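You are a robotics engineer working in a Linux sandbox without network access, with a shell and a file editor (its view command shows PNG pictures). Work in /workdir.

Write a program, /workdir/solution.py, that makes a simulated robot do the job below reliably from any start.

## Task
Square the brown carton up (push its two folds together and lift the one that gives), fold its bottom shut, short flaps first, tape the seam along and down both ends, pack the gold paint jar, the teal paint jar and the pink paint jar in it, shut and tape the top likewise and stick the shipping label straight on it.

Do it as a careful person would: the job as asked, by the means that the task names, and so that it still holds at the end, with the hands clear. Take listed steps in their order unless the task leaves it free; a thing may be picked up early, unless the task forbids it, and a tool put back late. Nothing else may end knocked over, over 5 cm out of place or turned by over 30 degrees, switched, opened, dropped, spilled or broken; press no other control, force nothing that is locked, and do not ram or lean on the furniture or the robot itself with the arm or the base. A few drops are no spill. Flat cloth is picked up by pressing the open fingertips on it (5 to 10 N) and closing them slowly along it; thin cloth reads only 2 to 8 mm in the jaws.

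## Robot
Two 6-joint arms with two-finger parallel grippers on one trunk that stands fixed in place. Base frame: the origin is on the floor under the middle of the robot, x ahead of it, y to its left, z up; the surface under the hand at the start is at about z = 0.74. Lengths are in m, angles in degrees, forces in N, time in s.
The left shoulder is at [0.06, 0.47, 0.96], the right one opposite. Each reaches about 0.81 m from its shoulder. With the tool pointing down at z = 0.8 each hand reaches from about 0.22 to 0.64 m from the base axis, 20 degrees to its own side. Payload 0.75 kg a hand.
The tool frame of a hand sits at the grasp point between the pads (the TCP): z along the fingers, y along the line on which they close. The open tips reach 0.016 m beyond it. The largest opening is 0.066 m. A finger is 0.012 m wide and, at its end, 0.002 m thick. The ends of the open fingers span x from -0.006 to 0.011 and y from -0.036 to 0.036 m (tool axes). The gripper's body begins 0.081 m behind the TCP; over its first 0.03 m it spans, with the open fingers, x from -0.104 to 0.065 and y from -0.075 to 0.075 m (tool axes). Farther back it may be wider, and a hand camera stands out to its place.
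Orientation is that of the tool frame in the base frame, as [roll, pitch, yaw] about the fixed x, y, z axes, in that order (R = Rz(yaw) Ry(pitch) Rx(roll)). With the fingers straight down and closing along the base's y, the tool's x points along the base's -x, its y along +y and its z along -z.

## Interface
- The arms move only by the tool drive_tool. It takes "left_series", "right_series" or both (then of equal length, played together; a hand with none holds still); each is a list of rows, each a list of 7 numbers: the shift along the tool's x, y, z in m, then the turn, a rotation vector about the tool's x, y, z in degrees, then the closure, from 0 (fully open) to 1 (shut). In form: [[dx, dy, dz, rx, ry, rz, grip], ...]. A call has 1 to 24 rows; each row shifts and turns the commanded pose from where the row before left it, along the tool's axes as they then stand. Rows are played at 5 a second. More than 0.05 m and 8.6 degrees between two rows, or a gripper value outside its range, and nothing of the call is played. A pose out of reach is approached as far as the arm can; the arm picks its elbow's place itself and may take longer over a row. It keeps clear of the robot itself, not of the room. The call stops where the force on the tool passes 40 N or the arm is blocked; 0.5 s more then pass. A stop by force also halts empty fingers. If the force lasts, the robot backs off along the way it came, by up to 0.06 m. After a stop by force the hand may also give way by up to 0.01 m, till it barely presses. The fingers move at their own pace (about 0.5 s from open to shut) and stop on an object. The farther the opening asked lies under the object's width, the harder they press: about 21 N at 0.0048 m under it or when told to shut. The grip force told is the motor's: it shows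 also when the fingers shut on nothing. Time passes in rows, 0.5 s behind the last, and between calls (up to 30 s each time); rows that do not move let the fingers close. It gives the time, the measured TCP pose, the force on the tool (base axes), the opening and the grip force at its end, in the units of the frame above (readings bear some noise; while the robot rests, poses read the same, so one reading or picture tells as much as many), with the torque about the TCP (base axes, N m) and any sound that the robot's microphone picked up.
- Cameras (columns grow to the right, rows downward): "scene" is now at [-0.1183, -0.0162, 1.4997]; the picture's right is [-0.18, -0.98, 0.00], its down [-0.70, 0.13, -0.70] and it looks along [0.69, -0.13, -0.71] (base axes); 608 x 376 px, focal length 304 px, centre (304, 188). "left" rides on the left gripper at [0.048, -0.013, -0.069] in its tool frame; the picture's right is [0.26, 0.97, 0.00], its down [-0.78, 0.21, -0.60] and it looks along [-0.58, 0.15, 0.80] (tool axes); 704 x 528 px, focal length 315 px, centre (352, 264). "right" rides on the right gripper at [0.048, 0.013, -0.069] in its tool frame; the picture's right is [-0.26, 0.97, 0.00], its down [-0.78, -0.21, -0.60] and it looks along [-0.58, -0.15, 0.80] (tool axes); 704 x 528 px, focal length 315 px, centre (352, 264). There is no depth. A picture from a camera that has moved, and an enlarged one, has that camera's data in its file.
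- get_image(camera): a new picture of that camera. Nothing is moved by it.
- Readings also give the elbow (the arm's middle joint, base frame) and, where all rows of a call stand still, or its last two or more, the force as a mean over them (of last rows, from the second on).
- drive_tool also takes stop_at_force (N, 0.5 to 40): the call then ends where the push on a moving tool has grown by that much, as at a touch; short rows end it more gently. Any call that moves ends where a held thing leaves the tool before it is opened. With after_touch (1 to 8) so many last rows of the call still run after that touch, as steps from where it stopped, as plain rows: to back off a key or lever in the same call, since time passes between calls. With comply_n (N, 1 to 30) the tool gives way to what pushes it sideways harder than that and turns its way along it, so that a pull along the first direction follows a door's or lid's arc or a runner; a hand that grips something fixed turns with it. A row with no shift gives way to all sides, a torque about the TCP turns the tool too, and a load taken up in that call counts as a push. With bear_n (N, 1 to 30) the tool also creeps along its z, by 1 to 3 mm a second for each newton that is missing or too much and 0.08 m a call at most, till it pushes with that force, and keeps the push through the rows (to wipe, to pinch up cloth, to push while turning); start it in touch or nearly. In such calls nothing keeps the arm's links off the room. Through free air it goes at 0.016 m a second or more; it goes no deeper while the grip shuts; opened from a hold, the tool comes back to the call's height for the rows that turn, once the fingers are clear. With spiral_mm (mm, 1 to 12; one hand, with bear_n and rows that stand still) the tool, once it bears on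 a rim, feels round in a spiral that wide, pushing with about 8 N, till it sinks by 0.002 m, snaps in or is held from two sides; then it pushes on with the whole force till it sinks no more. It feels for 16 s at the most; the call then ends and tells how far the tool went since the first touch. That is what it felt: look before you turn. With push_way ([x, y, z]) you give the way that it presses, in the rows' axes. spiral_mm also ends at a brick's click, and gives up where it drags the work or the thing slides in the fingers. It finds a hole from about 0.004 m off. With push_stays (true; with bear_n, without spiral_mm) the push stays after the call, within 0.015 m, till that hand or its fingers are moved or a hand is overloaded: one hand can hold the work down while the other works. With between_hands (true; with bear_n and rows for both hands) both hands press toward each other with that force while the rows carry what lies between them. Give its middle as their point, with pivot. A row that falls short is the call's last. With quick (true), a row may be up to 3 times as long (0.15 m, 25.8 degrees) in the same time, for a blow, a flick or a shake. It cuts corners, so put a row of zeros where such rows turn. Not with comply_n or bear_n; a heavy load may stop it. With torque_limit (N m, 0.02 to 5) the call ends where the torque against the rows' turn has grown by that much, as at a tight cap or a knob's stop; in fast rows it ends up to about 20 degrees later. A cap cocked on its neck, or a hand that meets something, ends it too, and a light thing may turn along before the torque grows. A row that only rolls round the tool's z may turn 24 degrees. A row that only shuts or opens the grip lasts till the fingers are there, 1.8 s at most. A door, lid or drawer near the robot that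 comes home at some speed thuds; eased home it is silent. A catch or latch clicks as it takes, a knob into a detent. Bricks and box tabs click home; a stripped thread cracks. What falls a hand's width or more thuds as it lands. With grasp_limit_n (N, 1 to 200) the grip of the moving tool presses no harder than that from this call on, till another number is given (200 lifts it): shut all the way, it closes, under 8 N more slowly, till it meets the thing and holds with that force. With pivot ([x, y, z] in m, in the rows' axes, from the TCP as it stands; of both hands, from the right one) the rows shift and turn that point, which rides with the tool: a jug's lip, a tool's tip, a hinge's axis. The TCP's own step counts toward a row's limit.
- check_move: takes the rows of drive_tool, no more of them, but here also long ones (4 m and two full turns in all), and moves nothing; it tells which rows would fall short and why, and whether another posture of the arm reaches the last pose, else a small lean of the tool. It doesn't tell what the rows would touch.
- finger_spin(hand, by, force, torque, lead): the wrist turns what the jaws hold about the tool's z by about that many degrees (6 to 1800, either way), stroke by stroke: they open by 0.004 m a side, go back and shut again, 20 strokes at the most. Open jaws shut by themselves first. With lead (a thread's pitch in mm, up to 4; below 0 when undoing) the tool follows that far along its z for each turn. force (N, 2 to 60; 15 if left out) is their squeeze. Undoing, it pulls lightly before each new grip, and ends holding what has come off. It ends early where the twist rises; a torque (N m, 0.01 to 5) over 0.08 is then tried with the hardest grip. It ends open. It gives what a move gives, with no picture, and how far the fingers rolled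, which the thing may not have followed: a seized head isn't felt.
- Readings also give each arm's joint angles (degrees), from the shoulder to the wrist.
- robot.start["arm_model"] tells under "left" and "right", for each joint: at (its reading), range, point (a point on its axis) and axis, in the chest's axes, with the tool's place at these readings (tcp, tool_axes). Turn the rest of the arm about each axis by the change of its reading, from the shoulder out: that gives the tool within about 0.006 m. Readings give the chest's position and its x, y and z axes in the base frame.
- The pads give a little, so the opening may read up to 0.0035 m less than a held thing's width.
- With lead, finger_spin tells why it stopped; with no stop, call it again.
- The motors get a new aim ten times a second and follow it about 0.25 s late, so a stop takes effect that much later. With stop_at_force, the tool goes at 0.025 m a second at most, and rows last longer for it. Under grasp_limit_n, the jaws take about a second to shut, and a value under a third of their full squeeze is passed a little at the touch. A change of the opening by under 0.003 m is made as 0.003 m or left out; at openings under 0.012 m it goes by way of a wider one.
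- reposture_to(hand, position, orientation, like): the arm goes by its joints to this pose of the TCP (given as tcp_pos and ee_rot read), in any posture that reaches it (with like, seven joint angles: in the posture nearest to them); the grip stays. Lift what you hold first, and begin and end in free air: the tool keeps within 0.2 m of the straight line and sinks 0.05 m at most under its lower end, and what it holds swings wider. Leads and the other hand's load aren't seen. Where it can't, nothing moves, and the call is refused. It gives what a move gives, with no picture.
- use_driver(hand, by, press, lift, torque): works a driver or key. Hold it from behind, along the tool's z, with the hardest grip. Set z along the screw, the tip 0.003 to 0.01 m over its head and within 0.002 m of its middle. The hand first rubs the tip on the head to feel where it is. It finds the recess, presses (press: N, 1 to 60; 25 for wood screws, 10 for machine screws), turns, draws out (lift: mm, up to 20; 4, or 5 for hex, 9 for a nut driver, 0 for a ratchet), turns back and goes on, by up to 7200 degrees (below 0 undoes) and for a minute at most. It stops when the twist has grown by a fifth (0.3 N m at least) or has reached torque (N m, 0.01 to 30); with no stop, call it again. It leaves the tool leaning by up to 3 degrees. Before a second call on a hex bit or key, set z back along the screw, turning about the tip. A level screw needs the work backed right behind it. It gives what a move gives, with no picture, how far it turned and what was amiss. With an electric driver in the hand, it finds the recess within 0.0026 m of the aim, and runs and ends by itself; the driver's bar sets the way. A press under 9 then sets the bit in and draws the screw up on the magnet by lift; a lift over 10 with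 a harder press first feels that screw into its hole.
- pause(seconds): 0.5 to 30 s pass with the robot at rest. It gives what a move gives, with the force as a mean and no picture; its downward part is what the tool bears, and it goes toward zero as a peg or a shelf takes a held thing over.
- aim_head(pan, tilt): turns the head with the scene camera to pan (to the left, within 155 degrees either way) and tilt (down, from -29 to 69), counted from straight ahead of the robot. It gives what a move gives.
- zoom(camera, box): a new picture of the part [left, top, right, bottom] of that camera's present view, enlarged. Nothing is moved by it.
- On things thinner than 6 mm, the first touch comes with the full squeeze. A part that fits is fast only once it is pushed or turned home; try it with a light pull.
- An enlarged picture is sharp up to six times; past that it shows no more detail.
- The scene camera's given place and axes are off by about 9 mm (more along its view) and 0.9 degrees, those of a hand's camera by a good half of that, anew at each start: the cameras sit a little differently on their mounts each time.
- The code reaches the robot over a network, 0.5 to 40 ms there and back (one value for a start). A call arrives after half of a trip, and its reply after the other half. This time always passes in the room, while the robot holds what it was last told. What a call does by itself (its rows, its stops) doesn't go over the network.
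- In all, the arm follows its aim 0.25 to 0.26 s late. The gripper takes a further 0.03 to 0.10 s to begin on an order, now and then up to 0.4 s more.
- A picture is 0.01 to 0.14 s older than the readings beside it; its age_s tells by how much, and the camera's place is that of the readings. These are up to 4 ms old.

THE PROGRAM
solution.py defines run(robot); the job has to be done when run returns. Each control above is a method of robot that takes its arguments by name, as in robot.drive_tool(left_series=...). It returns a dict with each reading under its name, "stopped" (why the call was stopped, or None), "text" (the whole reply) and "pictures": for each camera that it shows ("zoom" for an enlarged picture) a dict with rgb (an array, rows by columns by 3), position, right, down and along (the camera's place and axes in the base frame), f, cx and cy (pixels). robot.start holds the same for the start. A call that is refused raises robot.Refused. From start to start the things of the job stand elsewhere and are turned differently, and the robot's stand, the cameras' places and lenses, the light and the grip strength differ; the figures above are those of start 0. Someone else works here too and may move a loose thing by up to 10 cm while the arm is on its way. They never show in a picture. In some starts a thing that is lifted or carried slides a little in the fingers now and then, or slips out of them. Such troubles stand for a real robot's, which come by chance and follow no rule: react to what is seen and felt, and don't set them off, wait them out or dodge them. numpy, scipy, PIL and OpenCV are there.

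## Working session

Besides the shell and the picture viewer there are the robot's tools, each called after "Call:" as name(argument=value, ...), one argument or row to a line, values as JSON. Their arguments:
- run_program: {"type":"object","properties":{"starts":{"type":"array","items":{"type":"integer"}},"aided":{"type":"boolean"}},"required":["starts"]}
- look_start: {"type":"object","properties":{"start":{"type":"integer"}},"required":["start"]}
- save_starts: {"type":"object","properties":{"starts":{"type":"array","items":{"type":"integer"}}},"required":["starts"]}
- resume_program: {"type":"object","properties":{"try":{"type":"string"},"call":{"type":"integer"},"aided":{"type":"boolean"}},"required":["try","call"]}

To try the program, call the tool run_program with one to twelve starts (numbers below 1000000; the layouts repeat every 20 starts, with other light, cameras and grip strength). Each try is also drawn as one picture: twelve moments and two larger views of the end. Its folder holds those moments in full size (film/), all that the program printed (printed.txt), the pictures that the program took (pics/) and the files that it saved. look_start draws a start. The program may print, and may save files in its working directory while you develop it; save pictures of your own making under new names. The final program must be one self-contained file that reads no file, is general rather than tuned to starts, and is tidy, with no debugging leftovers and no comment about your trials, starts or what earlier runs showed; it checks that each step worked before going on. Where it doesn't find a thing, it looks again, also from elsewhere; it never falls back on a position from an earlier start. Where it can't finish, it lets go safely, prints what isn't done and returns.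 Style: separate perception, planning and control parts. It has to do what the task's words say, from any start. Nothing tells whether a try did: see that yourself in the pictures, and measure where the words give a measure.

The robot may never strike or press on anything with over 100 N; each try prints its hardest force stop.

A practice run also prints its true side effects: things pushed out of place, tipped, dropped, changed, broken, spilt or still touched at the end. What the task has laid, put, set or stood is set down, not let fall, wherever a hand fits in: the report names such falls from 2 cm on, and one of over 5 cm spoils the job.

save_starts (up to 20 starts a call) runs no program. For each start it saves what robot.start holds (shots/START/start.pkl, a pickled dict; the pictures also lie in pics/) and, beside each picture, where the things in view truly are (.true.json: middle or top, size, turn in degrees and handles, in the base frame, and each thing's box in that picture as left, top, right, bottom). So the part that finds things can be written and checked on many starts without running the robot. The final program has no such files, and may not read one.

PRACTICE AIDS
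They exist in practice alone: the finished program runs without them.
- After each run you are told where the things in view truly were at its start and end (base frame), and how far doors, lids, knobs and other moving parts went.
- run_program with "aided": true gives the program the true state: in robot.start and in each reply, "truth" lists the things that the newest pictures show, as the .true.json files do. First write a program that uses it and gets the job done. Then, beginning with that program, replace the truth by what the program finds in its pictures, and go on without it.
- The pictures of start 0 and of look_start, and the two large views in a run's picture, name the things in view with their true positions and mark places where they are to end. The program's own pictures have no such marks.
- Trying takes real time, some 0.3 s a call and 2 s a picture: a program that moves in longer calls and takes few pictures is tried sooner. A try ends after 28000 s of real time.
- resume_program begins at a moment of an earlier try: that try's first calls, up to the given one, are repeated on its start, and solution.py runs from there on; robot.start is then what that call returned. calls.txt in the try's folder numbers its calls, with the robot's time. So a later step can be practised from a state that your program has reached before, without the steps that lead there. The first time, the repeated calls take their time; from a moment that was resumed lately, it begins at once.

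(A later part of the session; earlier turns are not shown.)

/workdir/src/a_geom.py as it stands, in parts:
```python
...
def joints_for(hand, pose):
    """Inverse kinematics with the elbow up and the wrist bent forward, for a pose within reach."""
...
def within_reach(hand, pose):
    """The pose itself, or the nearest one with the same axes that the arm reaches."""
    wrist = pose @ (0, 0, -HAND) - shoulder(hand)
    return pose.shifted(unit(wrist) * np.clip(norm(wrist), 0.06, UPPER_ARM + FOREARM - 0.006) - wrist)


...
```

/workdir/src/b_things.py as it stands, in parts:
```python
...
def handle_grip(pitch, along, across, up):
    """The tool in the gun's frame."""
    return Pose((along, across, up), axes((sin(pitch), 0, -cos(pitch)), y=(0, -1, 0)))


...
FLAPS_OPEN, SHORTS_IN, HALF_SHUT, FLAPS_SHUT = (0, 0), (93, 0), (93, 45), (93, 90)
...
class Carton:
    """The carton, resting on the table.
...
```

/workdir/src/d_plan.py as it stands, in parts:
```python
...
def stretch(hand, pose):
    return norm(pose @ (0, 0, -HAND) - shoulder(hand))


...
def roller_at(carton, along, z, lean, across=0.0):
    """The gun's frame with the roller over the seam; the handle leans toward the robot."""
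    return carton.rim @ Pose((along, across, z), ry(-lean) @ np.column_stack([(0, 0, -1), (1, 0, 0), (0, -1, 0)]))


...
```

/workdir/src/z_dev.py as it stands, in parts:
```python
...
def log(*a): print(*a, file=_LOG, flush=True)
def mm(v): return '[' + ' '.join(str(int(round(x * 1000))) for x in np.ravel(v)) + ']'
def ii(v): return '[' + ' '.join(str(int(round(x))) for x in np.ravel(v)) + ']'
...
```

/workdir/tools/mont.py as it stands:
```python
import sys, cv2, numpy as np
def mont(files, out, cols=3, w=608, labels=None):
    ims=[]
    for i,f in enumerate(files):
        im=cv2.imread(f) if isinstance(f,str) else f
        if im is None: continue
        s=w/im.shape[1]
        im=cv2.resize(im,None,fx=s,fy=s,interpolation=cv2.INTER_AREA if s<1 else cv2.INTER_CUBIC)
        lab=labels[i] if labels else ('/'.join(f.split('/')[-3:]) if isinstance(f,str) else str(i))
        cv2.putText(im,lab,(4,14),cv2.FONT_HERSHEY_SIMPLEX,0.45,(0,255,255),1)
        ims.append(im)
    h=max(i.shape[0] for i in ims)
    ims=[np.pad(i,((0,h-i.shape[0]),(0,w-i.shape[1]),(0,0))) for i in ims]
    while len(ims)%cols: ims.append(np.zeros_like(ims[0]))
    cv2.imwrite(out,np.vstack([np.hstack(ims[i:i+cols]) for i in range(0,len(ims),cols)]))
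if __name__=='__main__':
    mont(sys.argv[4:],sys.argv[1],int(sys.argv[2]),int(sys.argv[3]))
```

```bash
cd /workdir; echo 41; awk '/^=== 8/,0' runs/103_start41/log.txt | grep -vE "zoom|get_image" | awk '/saw grip/{n++} n>=1' | cut -c1-230 | head -50; ls runs/103_start41 runs/103_start41/film
```

```text
41
>> saw grip [-206 35 -11] pitch50 roller [161 -3 33] ERR [-6 0 -3] grip32.5
#227 lay_tape:1910 |r p[589 -245 1054] e[2 -2 -11] F[22 3 1] w21.7 || C[370 -89 864] hrt[52 0 0] sk-1 bbf=89 fbf=90 ftf=3 lbf=93 roller[156 -4 -27] lean-24 side-2
#228 lay_tape:1911 |r p[565 -226 1055] e[2 -3 -10] F[20 3 -1] w21.7  roller[128 -3 -29] lean-23 side-1
#229 lay_tape:1911 |r p[562 -225 1056] e[5 -6 -9] F[20 1 -1] w21.7  roller[127 -3 -30] lean-22 side-1
#230 lay_tape:1911 |r p[558 -224 1056] e[7 -9 -9] F[22 0 -1] w21.7  roller[127 -4 -32] lean-21 side-1
#230 !!  heard: rip
#231 lay_tape:1913 |r p[555 -224 1038] e[6 -10 -9] F[19 0 -2] w21.9  roller[128 -7 -52] lean-20 side-1
#231 !!  heard: rip
#232 lay_tape:1913 |r p[555 -223 1061] e[6 -9 -12] F[5 -2 -10] w21.9  roller[127 -8 -27] lean-20 side-2
#232 !!  heard: rip
#233 lay_tape:1913 |r p[555 -222 1084] e[6 -9 -9] F[-6 -6 -10] w21.9  roller[127 -5 -5] lean-20 side-1
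#233 !!  heard: rip
#234 lay_tape:1914 |r p[460 -143 1155] e[1 1 -10] F[13 9 3] w21.7  roller[101 -2 41] lean10 side-1
>> saw grip [-206 34 -11] pitch51 roller [100 -1 36] ERR [-4 0 -7] grip32.4
#237 lay_tape:1916 |r p[455 -141 1142] e[1 0 -7] F[12 9 2] w21.7 || C[370 -89 864] hrt[52 0 0] sk-1 bbf=89 fbf=90 lbf=93 rbf=93 roller[95 -3 28] lean9 side-2
#238 lay_tape:1917 |r p[453 -141 1128] e[-1 -1 0] F[10 7 5] w21.7 || C[370 -89 864] hrt[52 0 0] sk-1 bbf=90 fbf=90 lbf=93 rbf=94 roller[96 0 13] lean10 side-0
#238 !!  heard: rip
#239 lay_tape:1918 |r p[414 -111 1127] e[0 -1 4] F[9 6 6] w21.7  roller[47 1 13] lean10 side0
#239 !!  heard: rip, rip
#240 lay_tape:1919 |l p[423 -13 947] e[0 2 -1] F[-14 10 -2] w0.0 || C[371 -87 864] hrt[52 0 0] sk-1 bbf=90 fbf=90 lbf=93 rbf=94 roller[47 -1 13] lean10 side0
#241 lay_tape:1921 |r p[355 -66 1128] e[1 -2 5] F[-4 -8 -3] w21.7  roller[-28 1 13] lean10 side1
#241 !!  heard: rip, rip
#242 lay_tape:1922 |l p[405 -42 932] e[1 -4 20] F[5 -3 16] w0.0 || C[370 -89 864] hrt[52 0 0] sk-1 bbf=90 fbf=90 lbf=93 rbf=94 roller[-29 0 13] lean10 side-0
#243 lay_tape:1923 |r p[304 -25 1128] e[3 -1 5] F[-3 -9 -2] w21.7  roller[-95 4 13] lean10 side1
#243 !!  heard: rip, rip
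#244 lay_tape:1924 |r p[183 67 1106] e[-1 1 -8] F[1 -18 -10] w21.7  roller[-145 -4 19] lean41 side-1
#245 lay_tape:1924 |r p[123 113 1025] e[-1 1 -9] F[6 -22 -6] w21.7  roller[-151 -4 5] lean68 side-1
>> saw grip [-197 36 -14] pitch49 roller [-150 -10 3] ERR [-1 -7 -1] grip32.9
#248 lay_tape:1927 |r p[130 113 992] e[-11 10 -24] r[-2 1 -1] F[4 -18 -5] w21.7 || C[370 -90 864] hrt[52 0 0] sk-1 bbf=90 fbf=90 lbf=93 rbf=94 roller[-144 3 -25] lean69 side-0
#248 !! stopped in row 4 (right hand): the force on the tool passed its limit at 40 N (the readings are from after the stop); the commanded pose is now the measured one 
>> SAYS Trying to shut and tape the bottom: a hand met something.
#249 let_go:2006 |l p[407 -43 947] e[2 0 13] F[4 -4 -6] w0.0 |r p[128 113 994] e[-1 1 -1] F[0 2 -10] w21.7 || C[377 -85 873] hrt[52 -8 0] sk-1 bbf=90 fbf=90 lbf=93 rbf=93 
#250 let_go:2008 |r p[113 100 1087] e[4 -31 2] F[-5 23 -2] w21.7 || C[378 -84 875] hrt[52 -10 0] sk-1 bbf=90 fbf=90 lbf=93 rbf=93 
#251 let_go:2015 |l p[407 -44 951] e[2 -1 17] F[-2 1 -6] w8.2 || C[379 -82 874] hrt[52 -8 0] sk-1 bbf=90 fbf=90 lbf=93 rbf=93 
#252 let_go:2017 |l p[416 -15 973] e[0 0 13] F[10 -10 -3] w8.2 || C[383 -46 894] hrt[54 -12 -11] sk-1 bbf=90 fbf=90 lbf=93 rbf=93 
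#253 let_go:2018 |l p[377 602 1282] e[-7 6 0] F[6 5 6] w8.2 || C[418 580 1210] hrt[141 -5 0] sk-1 bbf=90 fbf=90 lbf=93 rbf=93 
#253 !!  heard: snap
#255 return_gun:1876 |r p[462 -519 1082] e[5 1 5] F[13 0 2] w21.7 || C[423 572 1206] hrt[141 -5 -3] sk-1 bbf=90 fbf=90 lbf=93 rbf=93 
#256 return_gun:1876 |r p[404 -591 1082] e[5 0 4] F[10 -4 1] w21.7  
#257 return_gun:1877 |r p[403 -587 880] e[4 5 6] F[1 0 1] w21.7  
#257 !!  heard: thud
#258 return_gun:1877 |r p[404 -587 839] e[5 5 6] F[1 -1 1] w21.7  
#259 return_gun:1878 |r p[409 -587 774] e[9 5 9] F[-6 3 4] w21.7  
#260 return_gun:1879 |r p[407 -586 887] e[7 5 9] F[2 0 -7] w65.7  
#261 return_gun:1880 |r p[388 -704 1319] e[-1 -4 8] F[2 0 -5] w65.7 || C[369 672 864] hrt[165 0 0] sk-1 bbf=90 fbf=90 lbf=92 rbf=92 
>> saw gun [604 -594] 7
>> saw carton [376 665] h41.4 roll0 sk0.0 fl90 ERR [7 -6 -1] h-123.8 sk0.8
#273 fold_longs:1835 |l p[298 593 1197] e[-1 1 0] F[-5 -7 -10] w65.9 |r p[500 -626 1258] e[-2 -1 -1] F[-8 2 -6] w47.9 || C[368 672 864] hrt[165 0 0] sk-1 bbf=90 fbf=90 lbf=92 
#274 fold_longs:1835 |l p[397 732 1053] e[-1 1 -1] F[-11 -13 -5] w65.9 |r p[322 114 1074] e[0 -1 2] F[-6 -16 -6] w47.9  
#275 fold_longs:1835 |l p[405 746 1030] e[12 -3 -18] r[6 -6 5] F[-11 -14 -6] w65.9 |r p[218 188 1015] e[-6 -35 61] F[-5 -20 -5] w47.9  
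runs/103_start41:
calls.txt
film
film.png
grips.pkl
log.txt
pics
printed.txt
seen.pkl
solution.py
st_0.pkl
st_1.pkl
st_2.pkl
st_3.pkl
st_4.pkl
st_5.pkl
st_6.pkl
st_7.pkl
st_8.pkl
truth.pkl

runs/103_start41/film:
00_0s.png
01_12s.png
02_35s.png
03_65s.png
04_87s.png
05_128s.png
06_166s.png
07_237s.png
08_300s.png
09_377s.png
10_504s.png
11_540s.png
```

```bash
cd /workdir; for r in runs/10[0-3]_*; do grep -hE "lay_tape:[0-9]+ \|l" $r/log.txt | awk 'NR%3!=1' | cut -c1-150 | sed "s/^/${r:5:3}${r:14} /" | sed -E 's/lay_tape:[0-9]+//; s/ (bbf|btf|roller).*//' ; done; python3 tools/mont.py v/a.png 2 800 runs/103_start38/film/09*.png runs/103_start38/film/10*.png runs/103_start36/film/10*.png runs/103_start36/film/11*.png; ls runs/103_start38/pics | tail -30
```

```text
10125 #261  |l p[405 -44 933] e[-2 -3 21] F[1 1 18] w0.0 || C[369 -94 864] hrt[54 0 0] sk3
10125 #273  |l p[413 -32 954] e[1 0 1] F[0 -1 -5] w0.0 || C[373 -90 864] hrt[54 0 0] sk3
10224 #231  |l p[395 -52 926] e[0 -4 14] F[7 -4 14] w0.0 
10224 #245  |l p[402 -40 952] e[1 0 0] F[-1 1 -7] w0.0 
10224 #456  |l p[392 -74 853] e[0 -3 12] F[2 1 10] w0.0 
10224 #469  |l p[399 -64 884] e[1 -1 4] F[8 -8 -4] w0.0 
10224 #534  |l p[395 -78 853] e[0 -3 12] F[2 0 10] w0.0 
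10224 #547  |l p[403 -67 885] e[2 0 4] F[16 -16 -2] w0.0 
10224 #612  |l p[396 -82 853] e[-1 -2 12] F[-1 2 10] w0.0 
10224 #625  |l p[404 -71 882] e[0 1 1] F[-2 1 -5] w0.0 
10225 #235  |l p[405 -51 934] e[0 -4 21] F[6 -6 16] w0.0 || C[368 -98 864] hrt[52 0 0] sk1
10225 #249  |l p[412 -38 954] e[1 0 2] F[0 0 -5] w0.0 || C[370 -93 864] hrt[52 0 0] sk1
10227 #271  |l p[399 -36 919] e[1 -2 6] F[0 3 7] w0.0 
10227 #285  |l p[402 -26 950] e[-1 0 -2] F[-1 1 -6] w0.0 
10227 #493  |l p[399 -56 846] e[0 -1 5] F[1 0 7] w0.0 
10227 #508  |l p[402 -45 877] e[-1 1 -3] F[-1 1 -8] w0.0 || C[386 -118 790] hrt[62 0 0] sk0
10229 #279  |l p[407 -48 935] e[-1 -3 23] F[6 0 19] w0.0 || C[370 -98 864] hrt[49 0 0] sk1
10229 #339  |l p[429 -28 946] e[-1 1 -1] F[-15 12 -1] w0.0 || C[366 -93 864] hrt[49 0 0] sk1
10330 #232  |l p[424 -52 937] e[-2 -4 25] F[7 -1 22] w0.0 || C[387 -99 864] hrt[49 0 0] sk-1
10330 #246  |l p[434 -41 963] e[2 0 11] F[0 1 -2] w0.0 || C[392 -96 864] hrt[49 0 0] sk-1
10331 #242  |l p[396 -32 923] e[0 -2 11] F[7 -3 12] w0.0 || C[363 -76 864] hrt[46 0 0] sk-1
10331 #257  |l p[403 -21 954] e[0 2 1] F[-3 2 -6] w0.0 || C[362 -77 864] hrt[46 0 0] sk-1
10331 #504  |l p[412 -47 849] e[2 -2 8] F[4 -2 8] w0.0 || C[384 -95 790] hrt[52 0 0] sk1
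10331 #519  |l p[417 -36 883] e[1 1 2] F[-1 -1 -5] w0.0 || C[384 -96 790] hrt[52 0 0] sk1
10332 #253  |l p[406 -44 925] e[-1 -3 12] F[4 -2 12] w0.0 
10332 #267  |l p[413 -34 952] e[0 -1 0] F[0 -1 -4] w0.0 
10332 #481  |l p[398 -64 850] e[2 -1 9] F[-1 2 9] w0.0 
10332 #544  |l p[417 -41 876] e[0 0 0] F[-14 12 1] w0.0 
10332 #560  |l p[403 -57 881] e[-1 0 0] F[0 0 -6] w0.0 
10333 #247  |l p[414 -38 921] e[0 -2 8] F[3 -2 9] w0.0 
10333 #261  |l p[421 -27 952] e[1 1 0] F[-1 0 -6] w0.0 
10333 #471  |l p[410 -52 847] e[0 -2 7] F[1 -1 7] w0.0 
10333 #535  |l p[425 -24 875] e[0 0 -1] F[-12 11 1] w0.0 || C[382 -105 790] hrt[56 0 0] sk2
10336 #248  |l p[396 -41 929] e[0 -5 17] F[9 -8 15] w0.0 || C[358 -82 864] hrt[50 0 0] sk-2
10338 #223  |l p[404 -42 928] e[1 -3 16] F[8 -4 14] w0.0 || C[377 -89 864] hrt[55 0 0] sk2
10338 #238  |l p[407 -30 949] e[-1 1 -3] F[-1 0 -8] w0.0 || C[383 -69 880] hrt[55 -8 -4] sk2
10340 #312  |l p[399 -72 940] e[0 -3 27] F[7 -2 23] w0.0 || C[353 -120 864] hrt[48 0 0] sk-1
10340 #326  |l p[406 -61 971] e[0 1 18] F[-9 8 -4] w0.0 || C[358 -115 864] hrt[48 0 0] sk-1
10341 #242  |l p[405 -42 932] e[1 -4 20] F[5 -3 16] w0.0 || C[370 -89 864] hrt[52 0 0] sk-1
10342 #243  |l p[395 -48 936] e[-3 -5 24] F[6 -2 21] w0.0 || C[362 -98 864] hrt[53 0 0] sk1
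10342 #257  |l p[403 -36 952] e[0 0 0] F[1 -2 -6] w0.0 || C[366 -93 864] hrt[54 0 0] sk1
264_zoom.json
264_zoom.png
289_zoom.json
289_zoom.png
291_zoom.json
291_zoom.png
293_scene.json
293_scene.png
295_scene.json
295_scene.png
297_scene.json
297_scene.png
299_left.json
299_left.png
304_right.json
304_right.png
308_zoom.json
308_zoom.png
310_zoom.json
310_zoom.png
313_scene.json
313_scene.png
315_scene.json
315_scene.png
317_left.json
317_left.png
321_right.json
321_right.png
329_zoom.json
329_zoom.png
```

View /workdir/v/a.png

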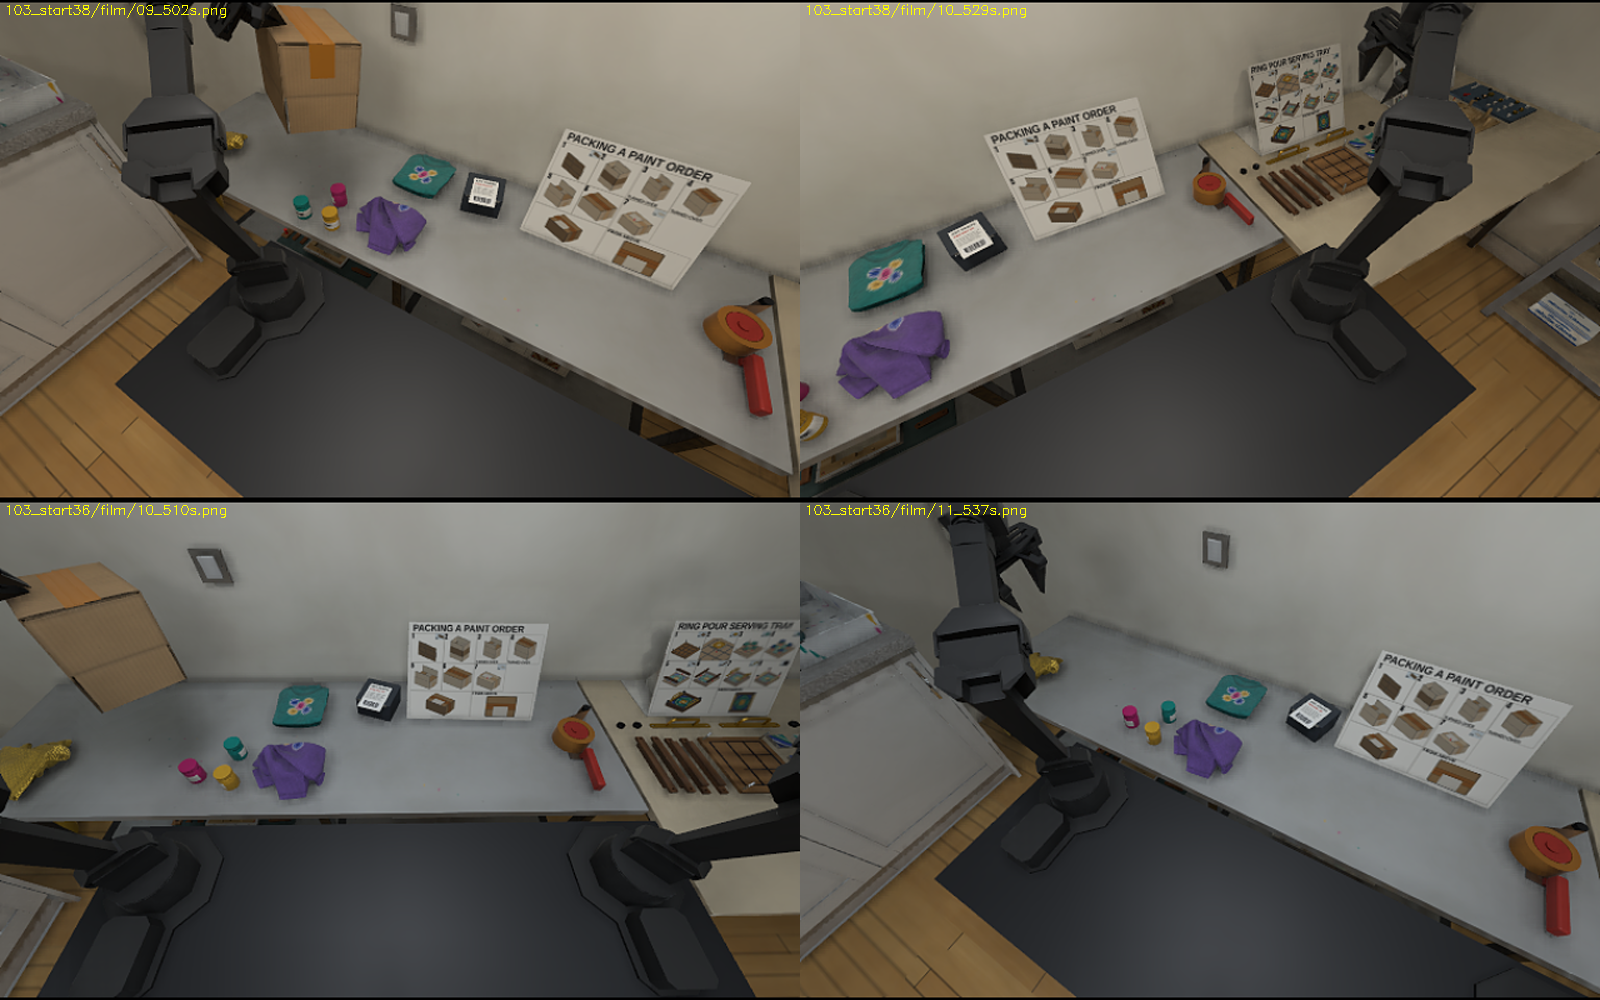

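```bash
cd /workdir; cat > tools/tape.py <<'E'
import re,sys,glob
for d in sorted(sum((glob.glob('runs/'+a+'*') for a in sys.argv[1:]),[])):
    L=open(d+'/log.txt').read().split('\n'); out=[]; step=''
    def flush():
        global out
        if out: print(d[5:8]+'/'+d[14:],step,' '.join(out)); out=[]
    for l in L:
        if l.startswith('==='): flush(); step=l.split()[1]
        elif 'SAYS' in l:
            if out: out.append('<'+l.split(': ')[-1]+'>')
            flush()
        elif 'saw grip' in l: out.append('|G'+re.search(r'ERR (\[.*?\])',l)[1].replace(' ',',') if 'ERR' in l else '|G')
        elif 'lay_tape' in l and 'roller[' in l and '|r' in l:
            u,v,z=map(int,re.search(r'roller\[(.*?)\]',l)[1].split())
            if z<25 and -135<u<135: out.append(f'({u},{v},{z})')
        elif 'heard' in l and out: out.append(l.split('heard: ')[1].replace(', ','').replace('rip','R').replace('snap','SNAP'))
    flush()
E
python3 tools/tape.py 102 103
```

```text
102/23 8 |G[-13,-4,8] (131,-9,-57) (127,-10,-57) (129,-10,-58) (128,-12,-60) (127,-11,-62) (127,-10,-63) (128,-11,-66) <the tape did not stick to the far wall.>
102/23 8 |G[-14,-5,9] (133,-11,-59) (128,-10,-59) (127,-9,-60) (128,-11,-61) (128,-12,-63) (127,-10,-65) (128,-12,-67) <the tape did not stick to the far wall.>
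102/23 8 |G[-11,-4,5] (131,-9,-55) (127,-10,-55) (128,-11,-56) (128,-9,-58) (127,-10,-59) (126,-10,-61) (127,-11,-64) <the tape did not stick to the far wall.>
102/24 8 |G[3,0,-7] (127,0,-38) (127,0,-42) R (127,1,-49) (126,-2,-29) R (127,-3,-11) R |G[1,4,-7] (97,0,13) R (43,-6,14) RR R (-31,-4,14) RR (-97,-6,13) RR |G[2,-3,8] (-132,-9,-26) (-125,-9,-33) R (-124,-10,-49) R (-124,-10,-61) (-124,-10,-72) SNAP
102/24 16 |G[3,0,-7] (127,-2,-37) (128,-3,-41) R (127,-4,-47) (126,-4,-26) R (128,-4,-9) R |G[-4,1,-4] (101,1,13) R (47,-4,13) RR (-28,-2,13) RR (-92,-8,13) RR (-134,-24,3) |G[0,-1,8] (-126,-11,-23) (-126,-13,-27) R (-125,-14,-44) R (-127,-14,-55) SNAPR SNAP <the tape does not run along the seam and down the wall.>
102/24 16 |G[5,0,-8] (127,-4,-37) (126,-6,-37) R (127,-3,-46) (128,-4,-26) R (127,-4,-8) R |G[-17,-1,-6] (123,1,5) R (90,0,13) R (18,0,14) RR (-45,0,13) RR (-121,-13,23) R (-127,-10,16) |G[1,-1,9] (-126,-4,-18) (-126,-8,-26) SNAPR (-127,-8,-45) R (-126,-10,-58) SNAPR SNAP <the tape does not run along the seam and down the wall.>
102/24 16 |G[3,-1,-7] (128,-5,-35) (127,-6,-37) R (126,-4,-45) (127,-4,-25) R (127,-4,-8) R |G[-15,-2,-4] (125,3,5) R (81,1,13) R (7,2,13) RR (-56,0,13) RR (-123,-15,23) R (-127,-12,17) |G[0,0,8] (-126,-8,-16) (-126,-9,-25) SNAPR (-125,-10,-43) R (-125,-10,-55) SNAPR SNAP <the tape does not run along the seam and down the wall.>
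102/25 8 |G[1,-1,-10] (128,-1,-33) (127,-3,-36) R (127,-1,-45) R (127,-3,-24) R (127,-2,-6) R |G[-5,-1,-7] (105,-1,13) R (53,-7,13) RR (-17,-9,13) RR R (-75,-2,13) RR |G[6,-6,4] (-130,0,-14) (-126,0,-19) R (-125,1,-36) (-125,-1,-48) R (-125,1,-60) SNAP
102/26 8 |G[-10,5,2] (129,-6,-48) (127,-6,-48) (126,-8,-50) (128,-7,-52) (128,-8,-55) (128,-9,-56) (127,-8,-57) <the tape did not stick to the far wall.>
102/26 8 |G[-10,7,1] (129,-9,-48) (126,-8,-47) (128,-9,-50) (127,-11,-52) (126,-11,-54) (127,-9,-57) (126,-12,-59) <the tape did not stick to the far wall.>
102/26 8 |G[-15,5,7] (129,-6,-53) (126,-7,-51) (126,-8,-53) (126,-7,-55) (128,-8,-59) (126,-9,-59) (127,-10,-62) <the tape did not stick to the far wall.>
102/27 8 |G[4,4,-15] (126,2,-25) (127,3,-30) R (128,1,-41) R (126,2,-12) (119,0,7) |G[-3,1,-10] (107,3,14) R (54,2,14) RR (-22,-4,14) RR (-86,-2,14) RR (-130,-17,15) (-134,-15,4) |G[7,-1,7] (-128,-4,-21) (-126,-5,-27) R (-126,-3,-41) (-125,-3,-54) R (-125,-4,-67) SNAP
102/27 16 |G[8,3,-18] (133,-7,-6) (127,-7,-23) R (128,-11,-36) (126,-11,-9) R (119,-9,13) |G[3,4,-11] (97,0,13) R (41,-10,14) RR (-32,-11,14) RR (-99,-13,14) RR |G[1,0,4] (-127,-15,-15) (-125,-13,-21) (-126,-6,-17) R (-126,-5,-34) R (-126,-3,-46) R (-126,-4,-56) SNAPR SNAP
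102/28 8 |G[0,3,-3] (127,-9,-42) (127,-9,-46) (128,-10,-47) R (128,-11,-57) (128,-9,-33) R (128,-7,-14) <the tape gun in the hand is not to be seen.>
102/28 8 |G[-1,2,-1] (127,-7,-46) (127,-11,-47) (128,-13,-50) R (127,-13,-61) (127,-10,-35) (127,-8,-16) <the tape gun in the hand is not to be seen.>
102/28 8 |G[-2,5,-1] (127,-11,-41) (127,-11,-45) (127,-13,-47) R (128,-14,-58) (127,-9,-32) R (126,-11,-14) R <the tape gun in the hand is not to be seen.>
102/29 8 |G[0,4,-11] (128,-2,-34) R (127,-3,-45) (127,-3,-21) (127,-3,-3) |G[-5,4,-14] (99,0,13) SNAPR (48,-8,13) RR (-21,-9,13) RR (-84,-4,14) RR <the tape tore off.>
102/29 8 |G[-2,0,-9] (127,0,-34) (128,-1,-37) R (127,0,-44) R (128,1,-25) R (127,0,-8) R |G[-15,1,-8] (126,-1,-1) R (115,-10,10) (116,-16,10) (19,-19,14) SNAP (-49,-30,22) <the tape tore off.>
103/30 8 |G[-3,4,-1] (128,-11,-31) (128,-11,-32) (127,-10,-33) R (127,-12,-53) R (127,-11,-30) R (127,-8,-11) R |G[-2,2,-4] (94,-2,13) R (47,-3,13) R (-29,-6,13) RR R (-100,3,13) RR |G[2,2,2] (-133,-1,-17) (-124,0,-21) R (-125,1,-40) R (-125,1,-52) (-125,2,-66) SNAP
103/31 8 |G[2,3,-9] (126,-7,-22) (128,-8,-25) R (126,-8,-44) R (127,-9,-22) R (127,-9,0) R |G[-2,1,-6] (90,-5,14) R (42,-9,14) R (-30,-7,14) RR (-98,-10,14) RR (-125,-37,0) |G[5,-9,2] (-124,1,-18) (-125,4,-19) R (-124,0,-38) R (-125,0,-51) (-124,1,-61) SNAP
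103/31 16 |G[1,1,-7] (128,-7,-24) R (127,-9,-39) R (127,-5,-20) (122,-8,5) R R |G[-4,1,-5] (86,-4,14) R (39,-8,14) R R (-36,-11,14) RR (-98,-12,14) RR |G[2,-3,-1] (-126,-8,-15) (-126,-4,-15) R (-125,-9,-36) R (-125,-7,-46) R (-125,-9,-59) SNAPR SNAP
103/32 8 |G[-6,3,1] (127,-7,-30) (127,-6,-33) (127,-6,-34) R (128,-8,-54) (127,-7,-30) (128,-9,-9) R |G[-7,1,-2] (106,-1,23) (104,0,14) R (58,2,13) R (-17,0,14) RR (-79,2,13) RR (-130,-5,24) |G[1,3,-4] (-129,-9,-13) (-125,-7,-18) R (-126,-3,-37) (-125,-4,-50) R (-125,-3,-61) SNAP
103/32 16 |G[-4,1,0] (128,-6,-28) (127,-7,-29) (128,-7,-32) R (128,-7,-49) RSNAPR (128,-8,-28) SNAPR (126,-9,-8) R |G[-7,2,-2] (99,-4,13) R (49,-4,13) RR (-26,-5,13) RR (-92,-6,13) RRR <the tape tore off.>
103/32 16 |G[-4,4,-2] (127,-6,-25) (127,-6,-26) (127,-8,-28) R (128,-8,-47) R (128,-6,-25) R (127,-8,-6) R |G[-5,2,-4] (98,0,13) R (49,-1,13) RR (-24,-1,13) RR (-92,-2,13) RR |G[1,4,-7] (-133,-8,-5) (-125,-9,-10) R (-124,-7,-30) R (-125,-8,-42) R (-124,-8,-54) SNAPR SNAP
103/33 8 |G[-6,-2,4] (126,0,-33) (127,0,-34) (127,1,-36) (126,-1,-38) R (128,-5,-59) (126,-2,-34) R (127,-1,-14) |G[-12,0,-1] (107,-2,23) (104,0,14) R (60,1,13) R (-15,0,13) RRR (-79,1,13) RR |G[4,1,-9] (-134,-7,-7) (-125,-5,-11) R (-125,-5,-32) R (-124,-4,-44) R (-125,-4,-58) SNAP
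103/33 16 |G[-6,-1,2] (128,-6,-29) (127,-8,-32) (128,-7,-34) R (127,-10,-51) RSNAPR (127,-9,-30) SNAPR (127,-7,-10) |G[-10,0,-5] (96,0,14) R (52,-5,14) RR (-25,-6,14) RR (-90,-5,14) RRR <the tape tore off.>
103/33 16 |G[-7,1,5] (127,-5,-31) (126,-4,-33) (127,-7,-37) R (127,-7,-55) RSNAPR (128,-7,-32) (128,-8,-12) |G[-10,-1,-4] (99,3,14) SNAPR (53,-4,14) RR (-21,-6,14) RR (-87,-4,14) RR R <the tape tore off.>
103/36 8 |G[0,2,-3] (128,-2,-24) (127,-1,-28) R (127,-2,-45) (127,-7,-24) R (127,-7,-5) |G[0,4,-6] (94,-3,13) (95,-4,13) SNAPR (48,-4,13) R (-30,-5,13) RR (-96,-7,13) RR (-129,-26,-2) <the tape tore off.>
103/38 8 |G[8,2,-12] (127,-5,-18) (127,-8,-21) R (126,-6,-39) R (127,-7,-15) R (116,-6,11) R |G[6,4,-12] (83,-9,14) (84,-9,14) (84,-8,14) R (35,-12,13) RR (-42,-17,14) RR (-119,-16,6) RR |G[-1,-19,19] (-127,6,-39) (-126,10,-45) R (-125,10,-62) (-127,11,-73) (-126,8,-85) SNAP thudthud <the carton is not to be seen.>
103/40 8 |G[-2,2,-2] (127,1,-25) (127,0,-26) (127,1,-30) R (127,-1,-48) R (126,-1,-26) R (127,-2,-7) R |G[-9,2,1] (122,1,20) (113,5,9) (113,5,10) (114,6,9) (112,5,9) (114,7,9) (114,5,9) (112,7,9) <the tape did not stick to the top.>
103/40 8 |G[-4,1,-1] (126,-3,-26) (126,-1,-28) (128,-2,-33) R (126,-2,-48) R (126,-3,-27) R (127,-4,-9) R |G[-7,1,-3] (101,-1,24) (101,-1,13) R (55,1,13) RR (-16,-1,13) RR (-82,5,13) RR (-129,0,24) |G[4,3,-4] (-133,2,-10) (-126,4,-17) R (-125,5,-32) (-126,6,-46) R (-126,7,-58) SNAP
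103/41 8 |G[-6,0,-3] (128,-3,-29) (127,-3,-30) (127,-4,-32) R (128,-7,-52) R (127,-8,-27) R (127,-5,-5) R |G[-4,0,-7] (96,0,13) R (47,1,13) RR (-28,1,13) RR (-95,4,13) RR |G[-1,-7,-1] <a hand met something.>
103/42 8 |G[1,-2,-6] (126,-2,-23) (126,-1,-26) R (126,-4,-46) R (126,-6,-24) R (128,-7,-3) R |G[0,3,-7] (92,0,13) R (46,-3,13) RR (-27,-8,13) RR (-91,-1,13) RR (-131,-12,18) R |G[-1,-4,2] (-130,0,-19) (-125,3,-25) R (-125,3,-42) R (-126,5,-57) (-125,3,-67) SNAP
```

```bash
cd /workdir; cat tools/st.py; head -c 1500 runs/103_start41/calls.txt; echo; sed -n 246,250p runs/103_start41/calls.txt | cut -c1-700; cat tools/study.py
```

```text
"""load a saved job state offline: job, T = state('087', 6)"""
import glob,pickle,sys,time,os
os.makedirs('/tmp/st',exist_ok=True); _cwd=os.getcwd(); os.chdir('/tmp/st')
for f in ('a_geom','b_things','c_percept','d_plan','e_control','f_job','z_dev'): exec(compile(open(f'/workdir/src/{f}.py').read(),f,'exec'))
os.chdir(_cwd)
def rundir(run): return f'/workdir/runs/{run}' if os.path.isdir(f'/workdir/runs/{run}') else sorted(glob.glob(f'/workdir/runs/{run}*'))[0]
def state(run,index):
    d=pickle.load(open(f'{rundir(run)}/st_{index}.pkl','rb')); job=object.__new__(Job); vars(job).update(decode(d['job'])); return job,d['T']
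def pics(run,kind='zoom'):
    import json
    out=[]
    for f in sorted(glob.glob(f'{rundir(run)}/pics/*_{kind}.png')):
        j=json.load(open(f[:-4]+'.json')); j['rgb']=cv2.imread(f)[...,::-1].copy(); j['file']=f; out.append(j)
    return out
r2=lambda x:round(float(x),2)
1 3.6 s drive_tool
2 4.3 s reposture_to
3 5.1 s reposture_to
4 7.5 s aim_head
5 7.5 s get_image
6 9.2 s aim_head
7 9.2 s get_image
8 11.8 s aim_head
9 11.8 s get_image
10 13.5 s aim_head
11 13.5 s get_image
12 16.2 s aim_head
13 16.2 s get_image
14 17.6 s aim_head
15 17.6 s get_image
16 19.3 s aim_head
17 19.3 s zoom
18 20.9 s aim_head
19 20.9 s zoom
20 22.6 s aim_head
21 22.6 s zoom
22 29.5 s drive_tool
23 31.2 s drive_tool
24 32.7 s drive_tool
25 32.8 s get_image
26 35.5 s drive_tool
27 39.8 s drive_tool
28 41.5 s drive_tool
29 44.8 s drive_tool
30 48.1 s drive_tool
31 48.9 s reposture_to
32 50.0 s aim_head
33 50.0 s zoom
34 56.6 s drive_tool
35 57.3 s drive_tool
36 58.8 s drive_tool
37 58.8 s get_image
38 61.0 s drive_tool
39 64.9 s drive_tool
40 66.7 s drive_tool
41 70.0 s drive_tool
42 73.3 s drive_tool
43 74.0 s reposture_to
44 75.2 s aim_head
45 75.2 s zoom
46 81.8 s drive_tool
47 83.5 s drive_tool
48 85.0 s drive_tool
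49 85.0 s get_image
50 87.3 s drive_tool
51 92.7 s drive_tool
52 93.6 s drive_tool
53 95.3 s drive_tool
54 98.6 s drive_tool
55 101.8 s drive_tool
56 102.5 s reposture_to
57 103.8 s aim_head
58 103.8 s zoom
59 105.2 s aim_head
60 105.2 s zoom
61 115.0 s drive_tool
62 118.5 s drive_tool
63 119.5 s aim_head
64 119.5 s zoom
65 121.0 s drive_tool
66 122.2 s drive_tool
67 122.9 s drive_tool
68 123.6 s drive_tool
69 124.3 s drive_tool
70 125.0 s drive_tool
71 125.8 s drive_tool
72 126.5 s drive_tool
73 127.6 s drive_tool
74 128.3 s drive_tool
75 129.2 s drive_
246 459.2 s aim_head
247 459.3 s zoom
248 461.7 s drive_tool
249 462.5 s drive_tool
250 464.9 s drive_tool
exec(open('/workdir/tools/lay.py').read())
from multiprocessing import Pool
what=sys.argv[1]
def one(s):
    t0=time.time(); L=layout(s); room=Room(L['fixed']+placed(L['gun'],GUN),L['edge']); flat=L['flat']; out=f"{s} {L['dx']},{L['dy']} flat {f3(flat)}"
    if 'o' in what:
        goal,along=plan_opening(room,flat); sl=plan_sliding(room,flat,goal); lying=goal.skewed(LEANING_SKEW); by,ss=plan_shove(room,lying); lying=shoved(lying,by); st=plan_standing(room,lying)
        out+=f" slide {[ (int(a),b) for a,b in sl[0].values()]} {mm(sl[1])} {r2(sliding_strain(room,flat,goal,*sl))} | open {f3(goal)} {mm(along)} {r2(opening_strain(room,goal,along))} (shove {by} {r2(ss)} {r2(room.strain('left' if goal.y>0 else 'right',[shoving(goal.skewed(LEANING_SKEW),b) for b in (-.02,by)]))}) | stand {f3(st)} {r2(standing_strain(room,lying,st))}"
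    if 't' in what:
        t1=plan_taping(room,Carton(.37,-.05,25)); u=lying_after(t1); h1,slopes=plan_hug(room,u); h2=plan_standing(room,h1); t2=plan_taping(room,h2)
        shut=t2.but(flaps=FLAPS_SHUT); lr=Room(L['fixed'][:2]+L['fixed'][4:]+[shut.shape.reshape(-1,3)],L['edge']); lg=plan_label(lr,L['label']); ls=lr.strain("left", label_route(L['label'], *lg), comfortable=0.015)
        out+=f" | tape {f3(t1)} {r2(taping_strain(room,t1))} | hug {f3(h1)} {ii(list(slopes.values()))} {r2(hug_strain(room,u,h1,list(slopes.values())))}+{r2(reaching_strain(room,h1))} | stand {f3(h2)} {r2(standing_strain(room,h1,h2))} | tape {f3(t2)} {r2(taping_strain(room,t2))} | label {ii(lg)} {r2(ls)}"
    return out+f' {time.time()-t0:.0f}s'
with Pool(2) as p:
    for o in p.imap(one,list(map(int,sys.argv[2:])) or range(20)): print(o,flush=True)
```

```bash
cd /workdir; cat > /tmp/a.py <<'E'
exec(open('tools/st.py').read())
for run,place,grip in (('103_start41',(.370,-.090,52),(49,-.197,.036,-.014)),('103_start36',(.358,-.084,50),(52,-.197,.036,-.010)),('103_start38',(.378,-.089,55),(53,-.204,.035,-.008)),('plan',(.385,-.11,52),(49,-.206,.035,-.008))):
    c=Carton(*place,flaps=FLAPS_SHUT); g=handle_grip(*grip); print(run)
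    for pt in ((0.16,.04,-25),(0.11,-.018,-25),(.096,0,8),(-.097,0,8),(-.138,.028,50),(-.137,.012,68),(-.127,-.002,68),(-.085,.013,74),(-.085,-.03,74)):
        P=roller_at(c,*pt)@g; print('  ',pt,mm(P.p),'stretch',mm(stretch('right',P)),ii(joints_for('right',within_reach('right',P))))
E
python3 /tmp/a.py; grep -h "plan_taping" runs/103*/log.txt
```

```text
103_start41
   (0.16, 0.04, -25) [596 -249 1114] stretch [589] [9 35 39 43 86 -29]
   (0.11, -0.018, -25) [557 -218 1056] stretch [532] [13 25 68 45 70 -39]
   (0.096, 0, 8) [461 -143 1111] stretch [488] [38 5 84 4 50 -19]
   (-0.097, 0, 8) [309 -24 1111] stretch [489] [67 5 84 -20 54 18]
   (-0.138, 0.028, 50) [169 85 1093] stretch [574] [97 37 48 -61 89 23]
   (-0.137, 0.012, 68) [137 110 1030] stretch [587] [101 52 40 -73 95 18]
   (-0.127, -0.002, 68) [145 103 1016] stretch [577] [101 50 47 -73 93 23]
   (-0.085, 0.013, 74) [170 84 1013] stretch [554] [99 45 59 -77 92 26]
   (-0.085, -0.03, 74) [170 84 970] stretch [549] [99 48 61 -77 90 31]
103_start36
   (0.16, 0.04, -25) [576 -254 1114] stretch [576] [9 30 47 41 85 -29]
   (0.11, -0.018, -25) [537 -222 1056] stretch [521] [14 21 73 42 70 -37]
   (0.096, 0, 8) [444 -143 1111] stretch [488] [41 4 84 0 54 -12]
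   (-0.097, 0, 8) [296 -19 1111] stretch [501] [69 7 80 -21 60 22]
   (-0.138, 0.028, 50) [161 94 1093] stretch [600] [97 48 27 -61 99 15]
   (-0.137, 0.012, 68) [130 120 1030] stretch [616] [102 59 27 -73 102 14]
   (-0.127, -0.002, 68) [138 114 1016] stretch [606] [101 60 27 -73 101 14]
   (-0.085, 0.013, 74) [162 94 1013] stretch [582] [99 53 43 -76 98 19]
   (-0.085, -0.03, 74) [162 94 970] stretch [577] [99 56 47 -75 97 25]
103_start38
   (0.16, 0.04, -25) [610 -242 1121] stretch [624] [10 41 27 42 95 -27]
   (0.11, -0.018, -25) [569 -213 1063] stretch [567] [14 32 53 41 81 -35]
   (0.096, 0, 8) [466 -141 1118] stretch [511] [37 8 76 5 58 -22]
   (-0.097, 0, 8) [308 -30 1118] stretch [501] [66 6 80 -15 59 11]
   (-0.138, 0.028, 50) [160 73 1097] stretch [572] [98 35 50 -59 91 21]
   (-0.137, 0.012, 68) [126 97 1032] stretch [582] [103 50 43 -72 97 19]
   (-0.127, -0.002, 68) [134 91 1018] stretch [572] [102 48 50 -72 95 23]
   (-0.085, 0.013, 74) [160 73 1014] stretch [550] [100 44 61 -76 93 26]
   (-0.085, -0.03, 74) [160 73 971] stretch [544] [100 47 64 -76 92 31]
plan
   (0.16, 0.04, -25) [610 -275 1123] stretch [602] [6 41 27 44 93 -27]
   (0.11, -0.018, -25) [570 -245 1065] stretch [543] [10 26 64 45 74 -39]
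   (0.096, 0, 8) [470 -166 1120] stretch [489] [34 4 84 7 52 -23]
   (-0.097, 0, 8) [318 -48 1120] stretch [481] [64 2 86 -17 54 15]
   (-0.138, 0.028, 50) [175 65 1098] stretch [558] [96 31 57 -61 87 25]
   (-0.137, 0.012, 68) [142 90 1033] stretch [569] [101 46 52 -73 94 24]
   (-0.127, -0.002, 68) [150 84 1019] stretch [558] [101 44 57 -73 92 27]
   (-0.085, 0.013, 74) [175 65 1014] stretch [535] [99 41 67 -77 91 29]
   (-0.085, -0.03, 74) [175 65 971] stretch [529] [99 44 70 -77 89 35]
>> plan_taping C[385 -80]h53 strain 0.09 (1s)
>> plan_taping C[385 -80]h53 strain 0.09 (1s)
>> plan_taping C[374 -80]h54 strain 0.04 (1s)
>> plan_taping C[385 -103]h52 strain 0.00 (1s)
>> plan_taping C[370 -80]h54 strain 0.00 (1s)
>> plan_taping C[362 -110]h50 strain 0.00 (1s)
>> plan_taping C[385 -80]h53 strain 0.09 (1s)
>> plan_taping C[389 -95]h52 strain 0.00 (1s)
>> plan_taping C[370 -80]h54 strain 0.00 (1s)
>> plan_taping C[370 -80]h54 strain 0.00 (1s)
>> plan_taping C[370 -80]h54 strain 0.00 (1s)
>> plan_taping C[381 -80]h53 strain 0.06 (1s)
>> plan_taping C[370 -80]h54 strain 0.00 (1s)
>> plan_taping C[370 -80]h54 strain 0.00 (1s)
>> plan_taping C[370 -80]h54 strain 0.00 (1s)
```

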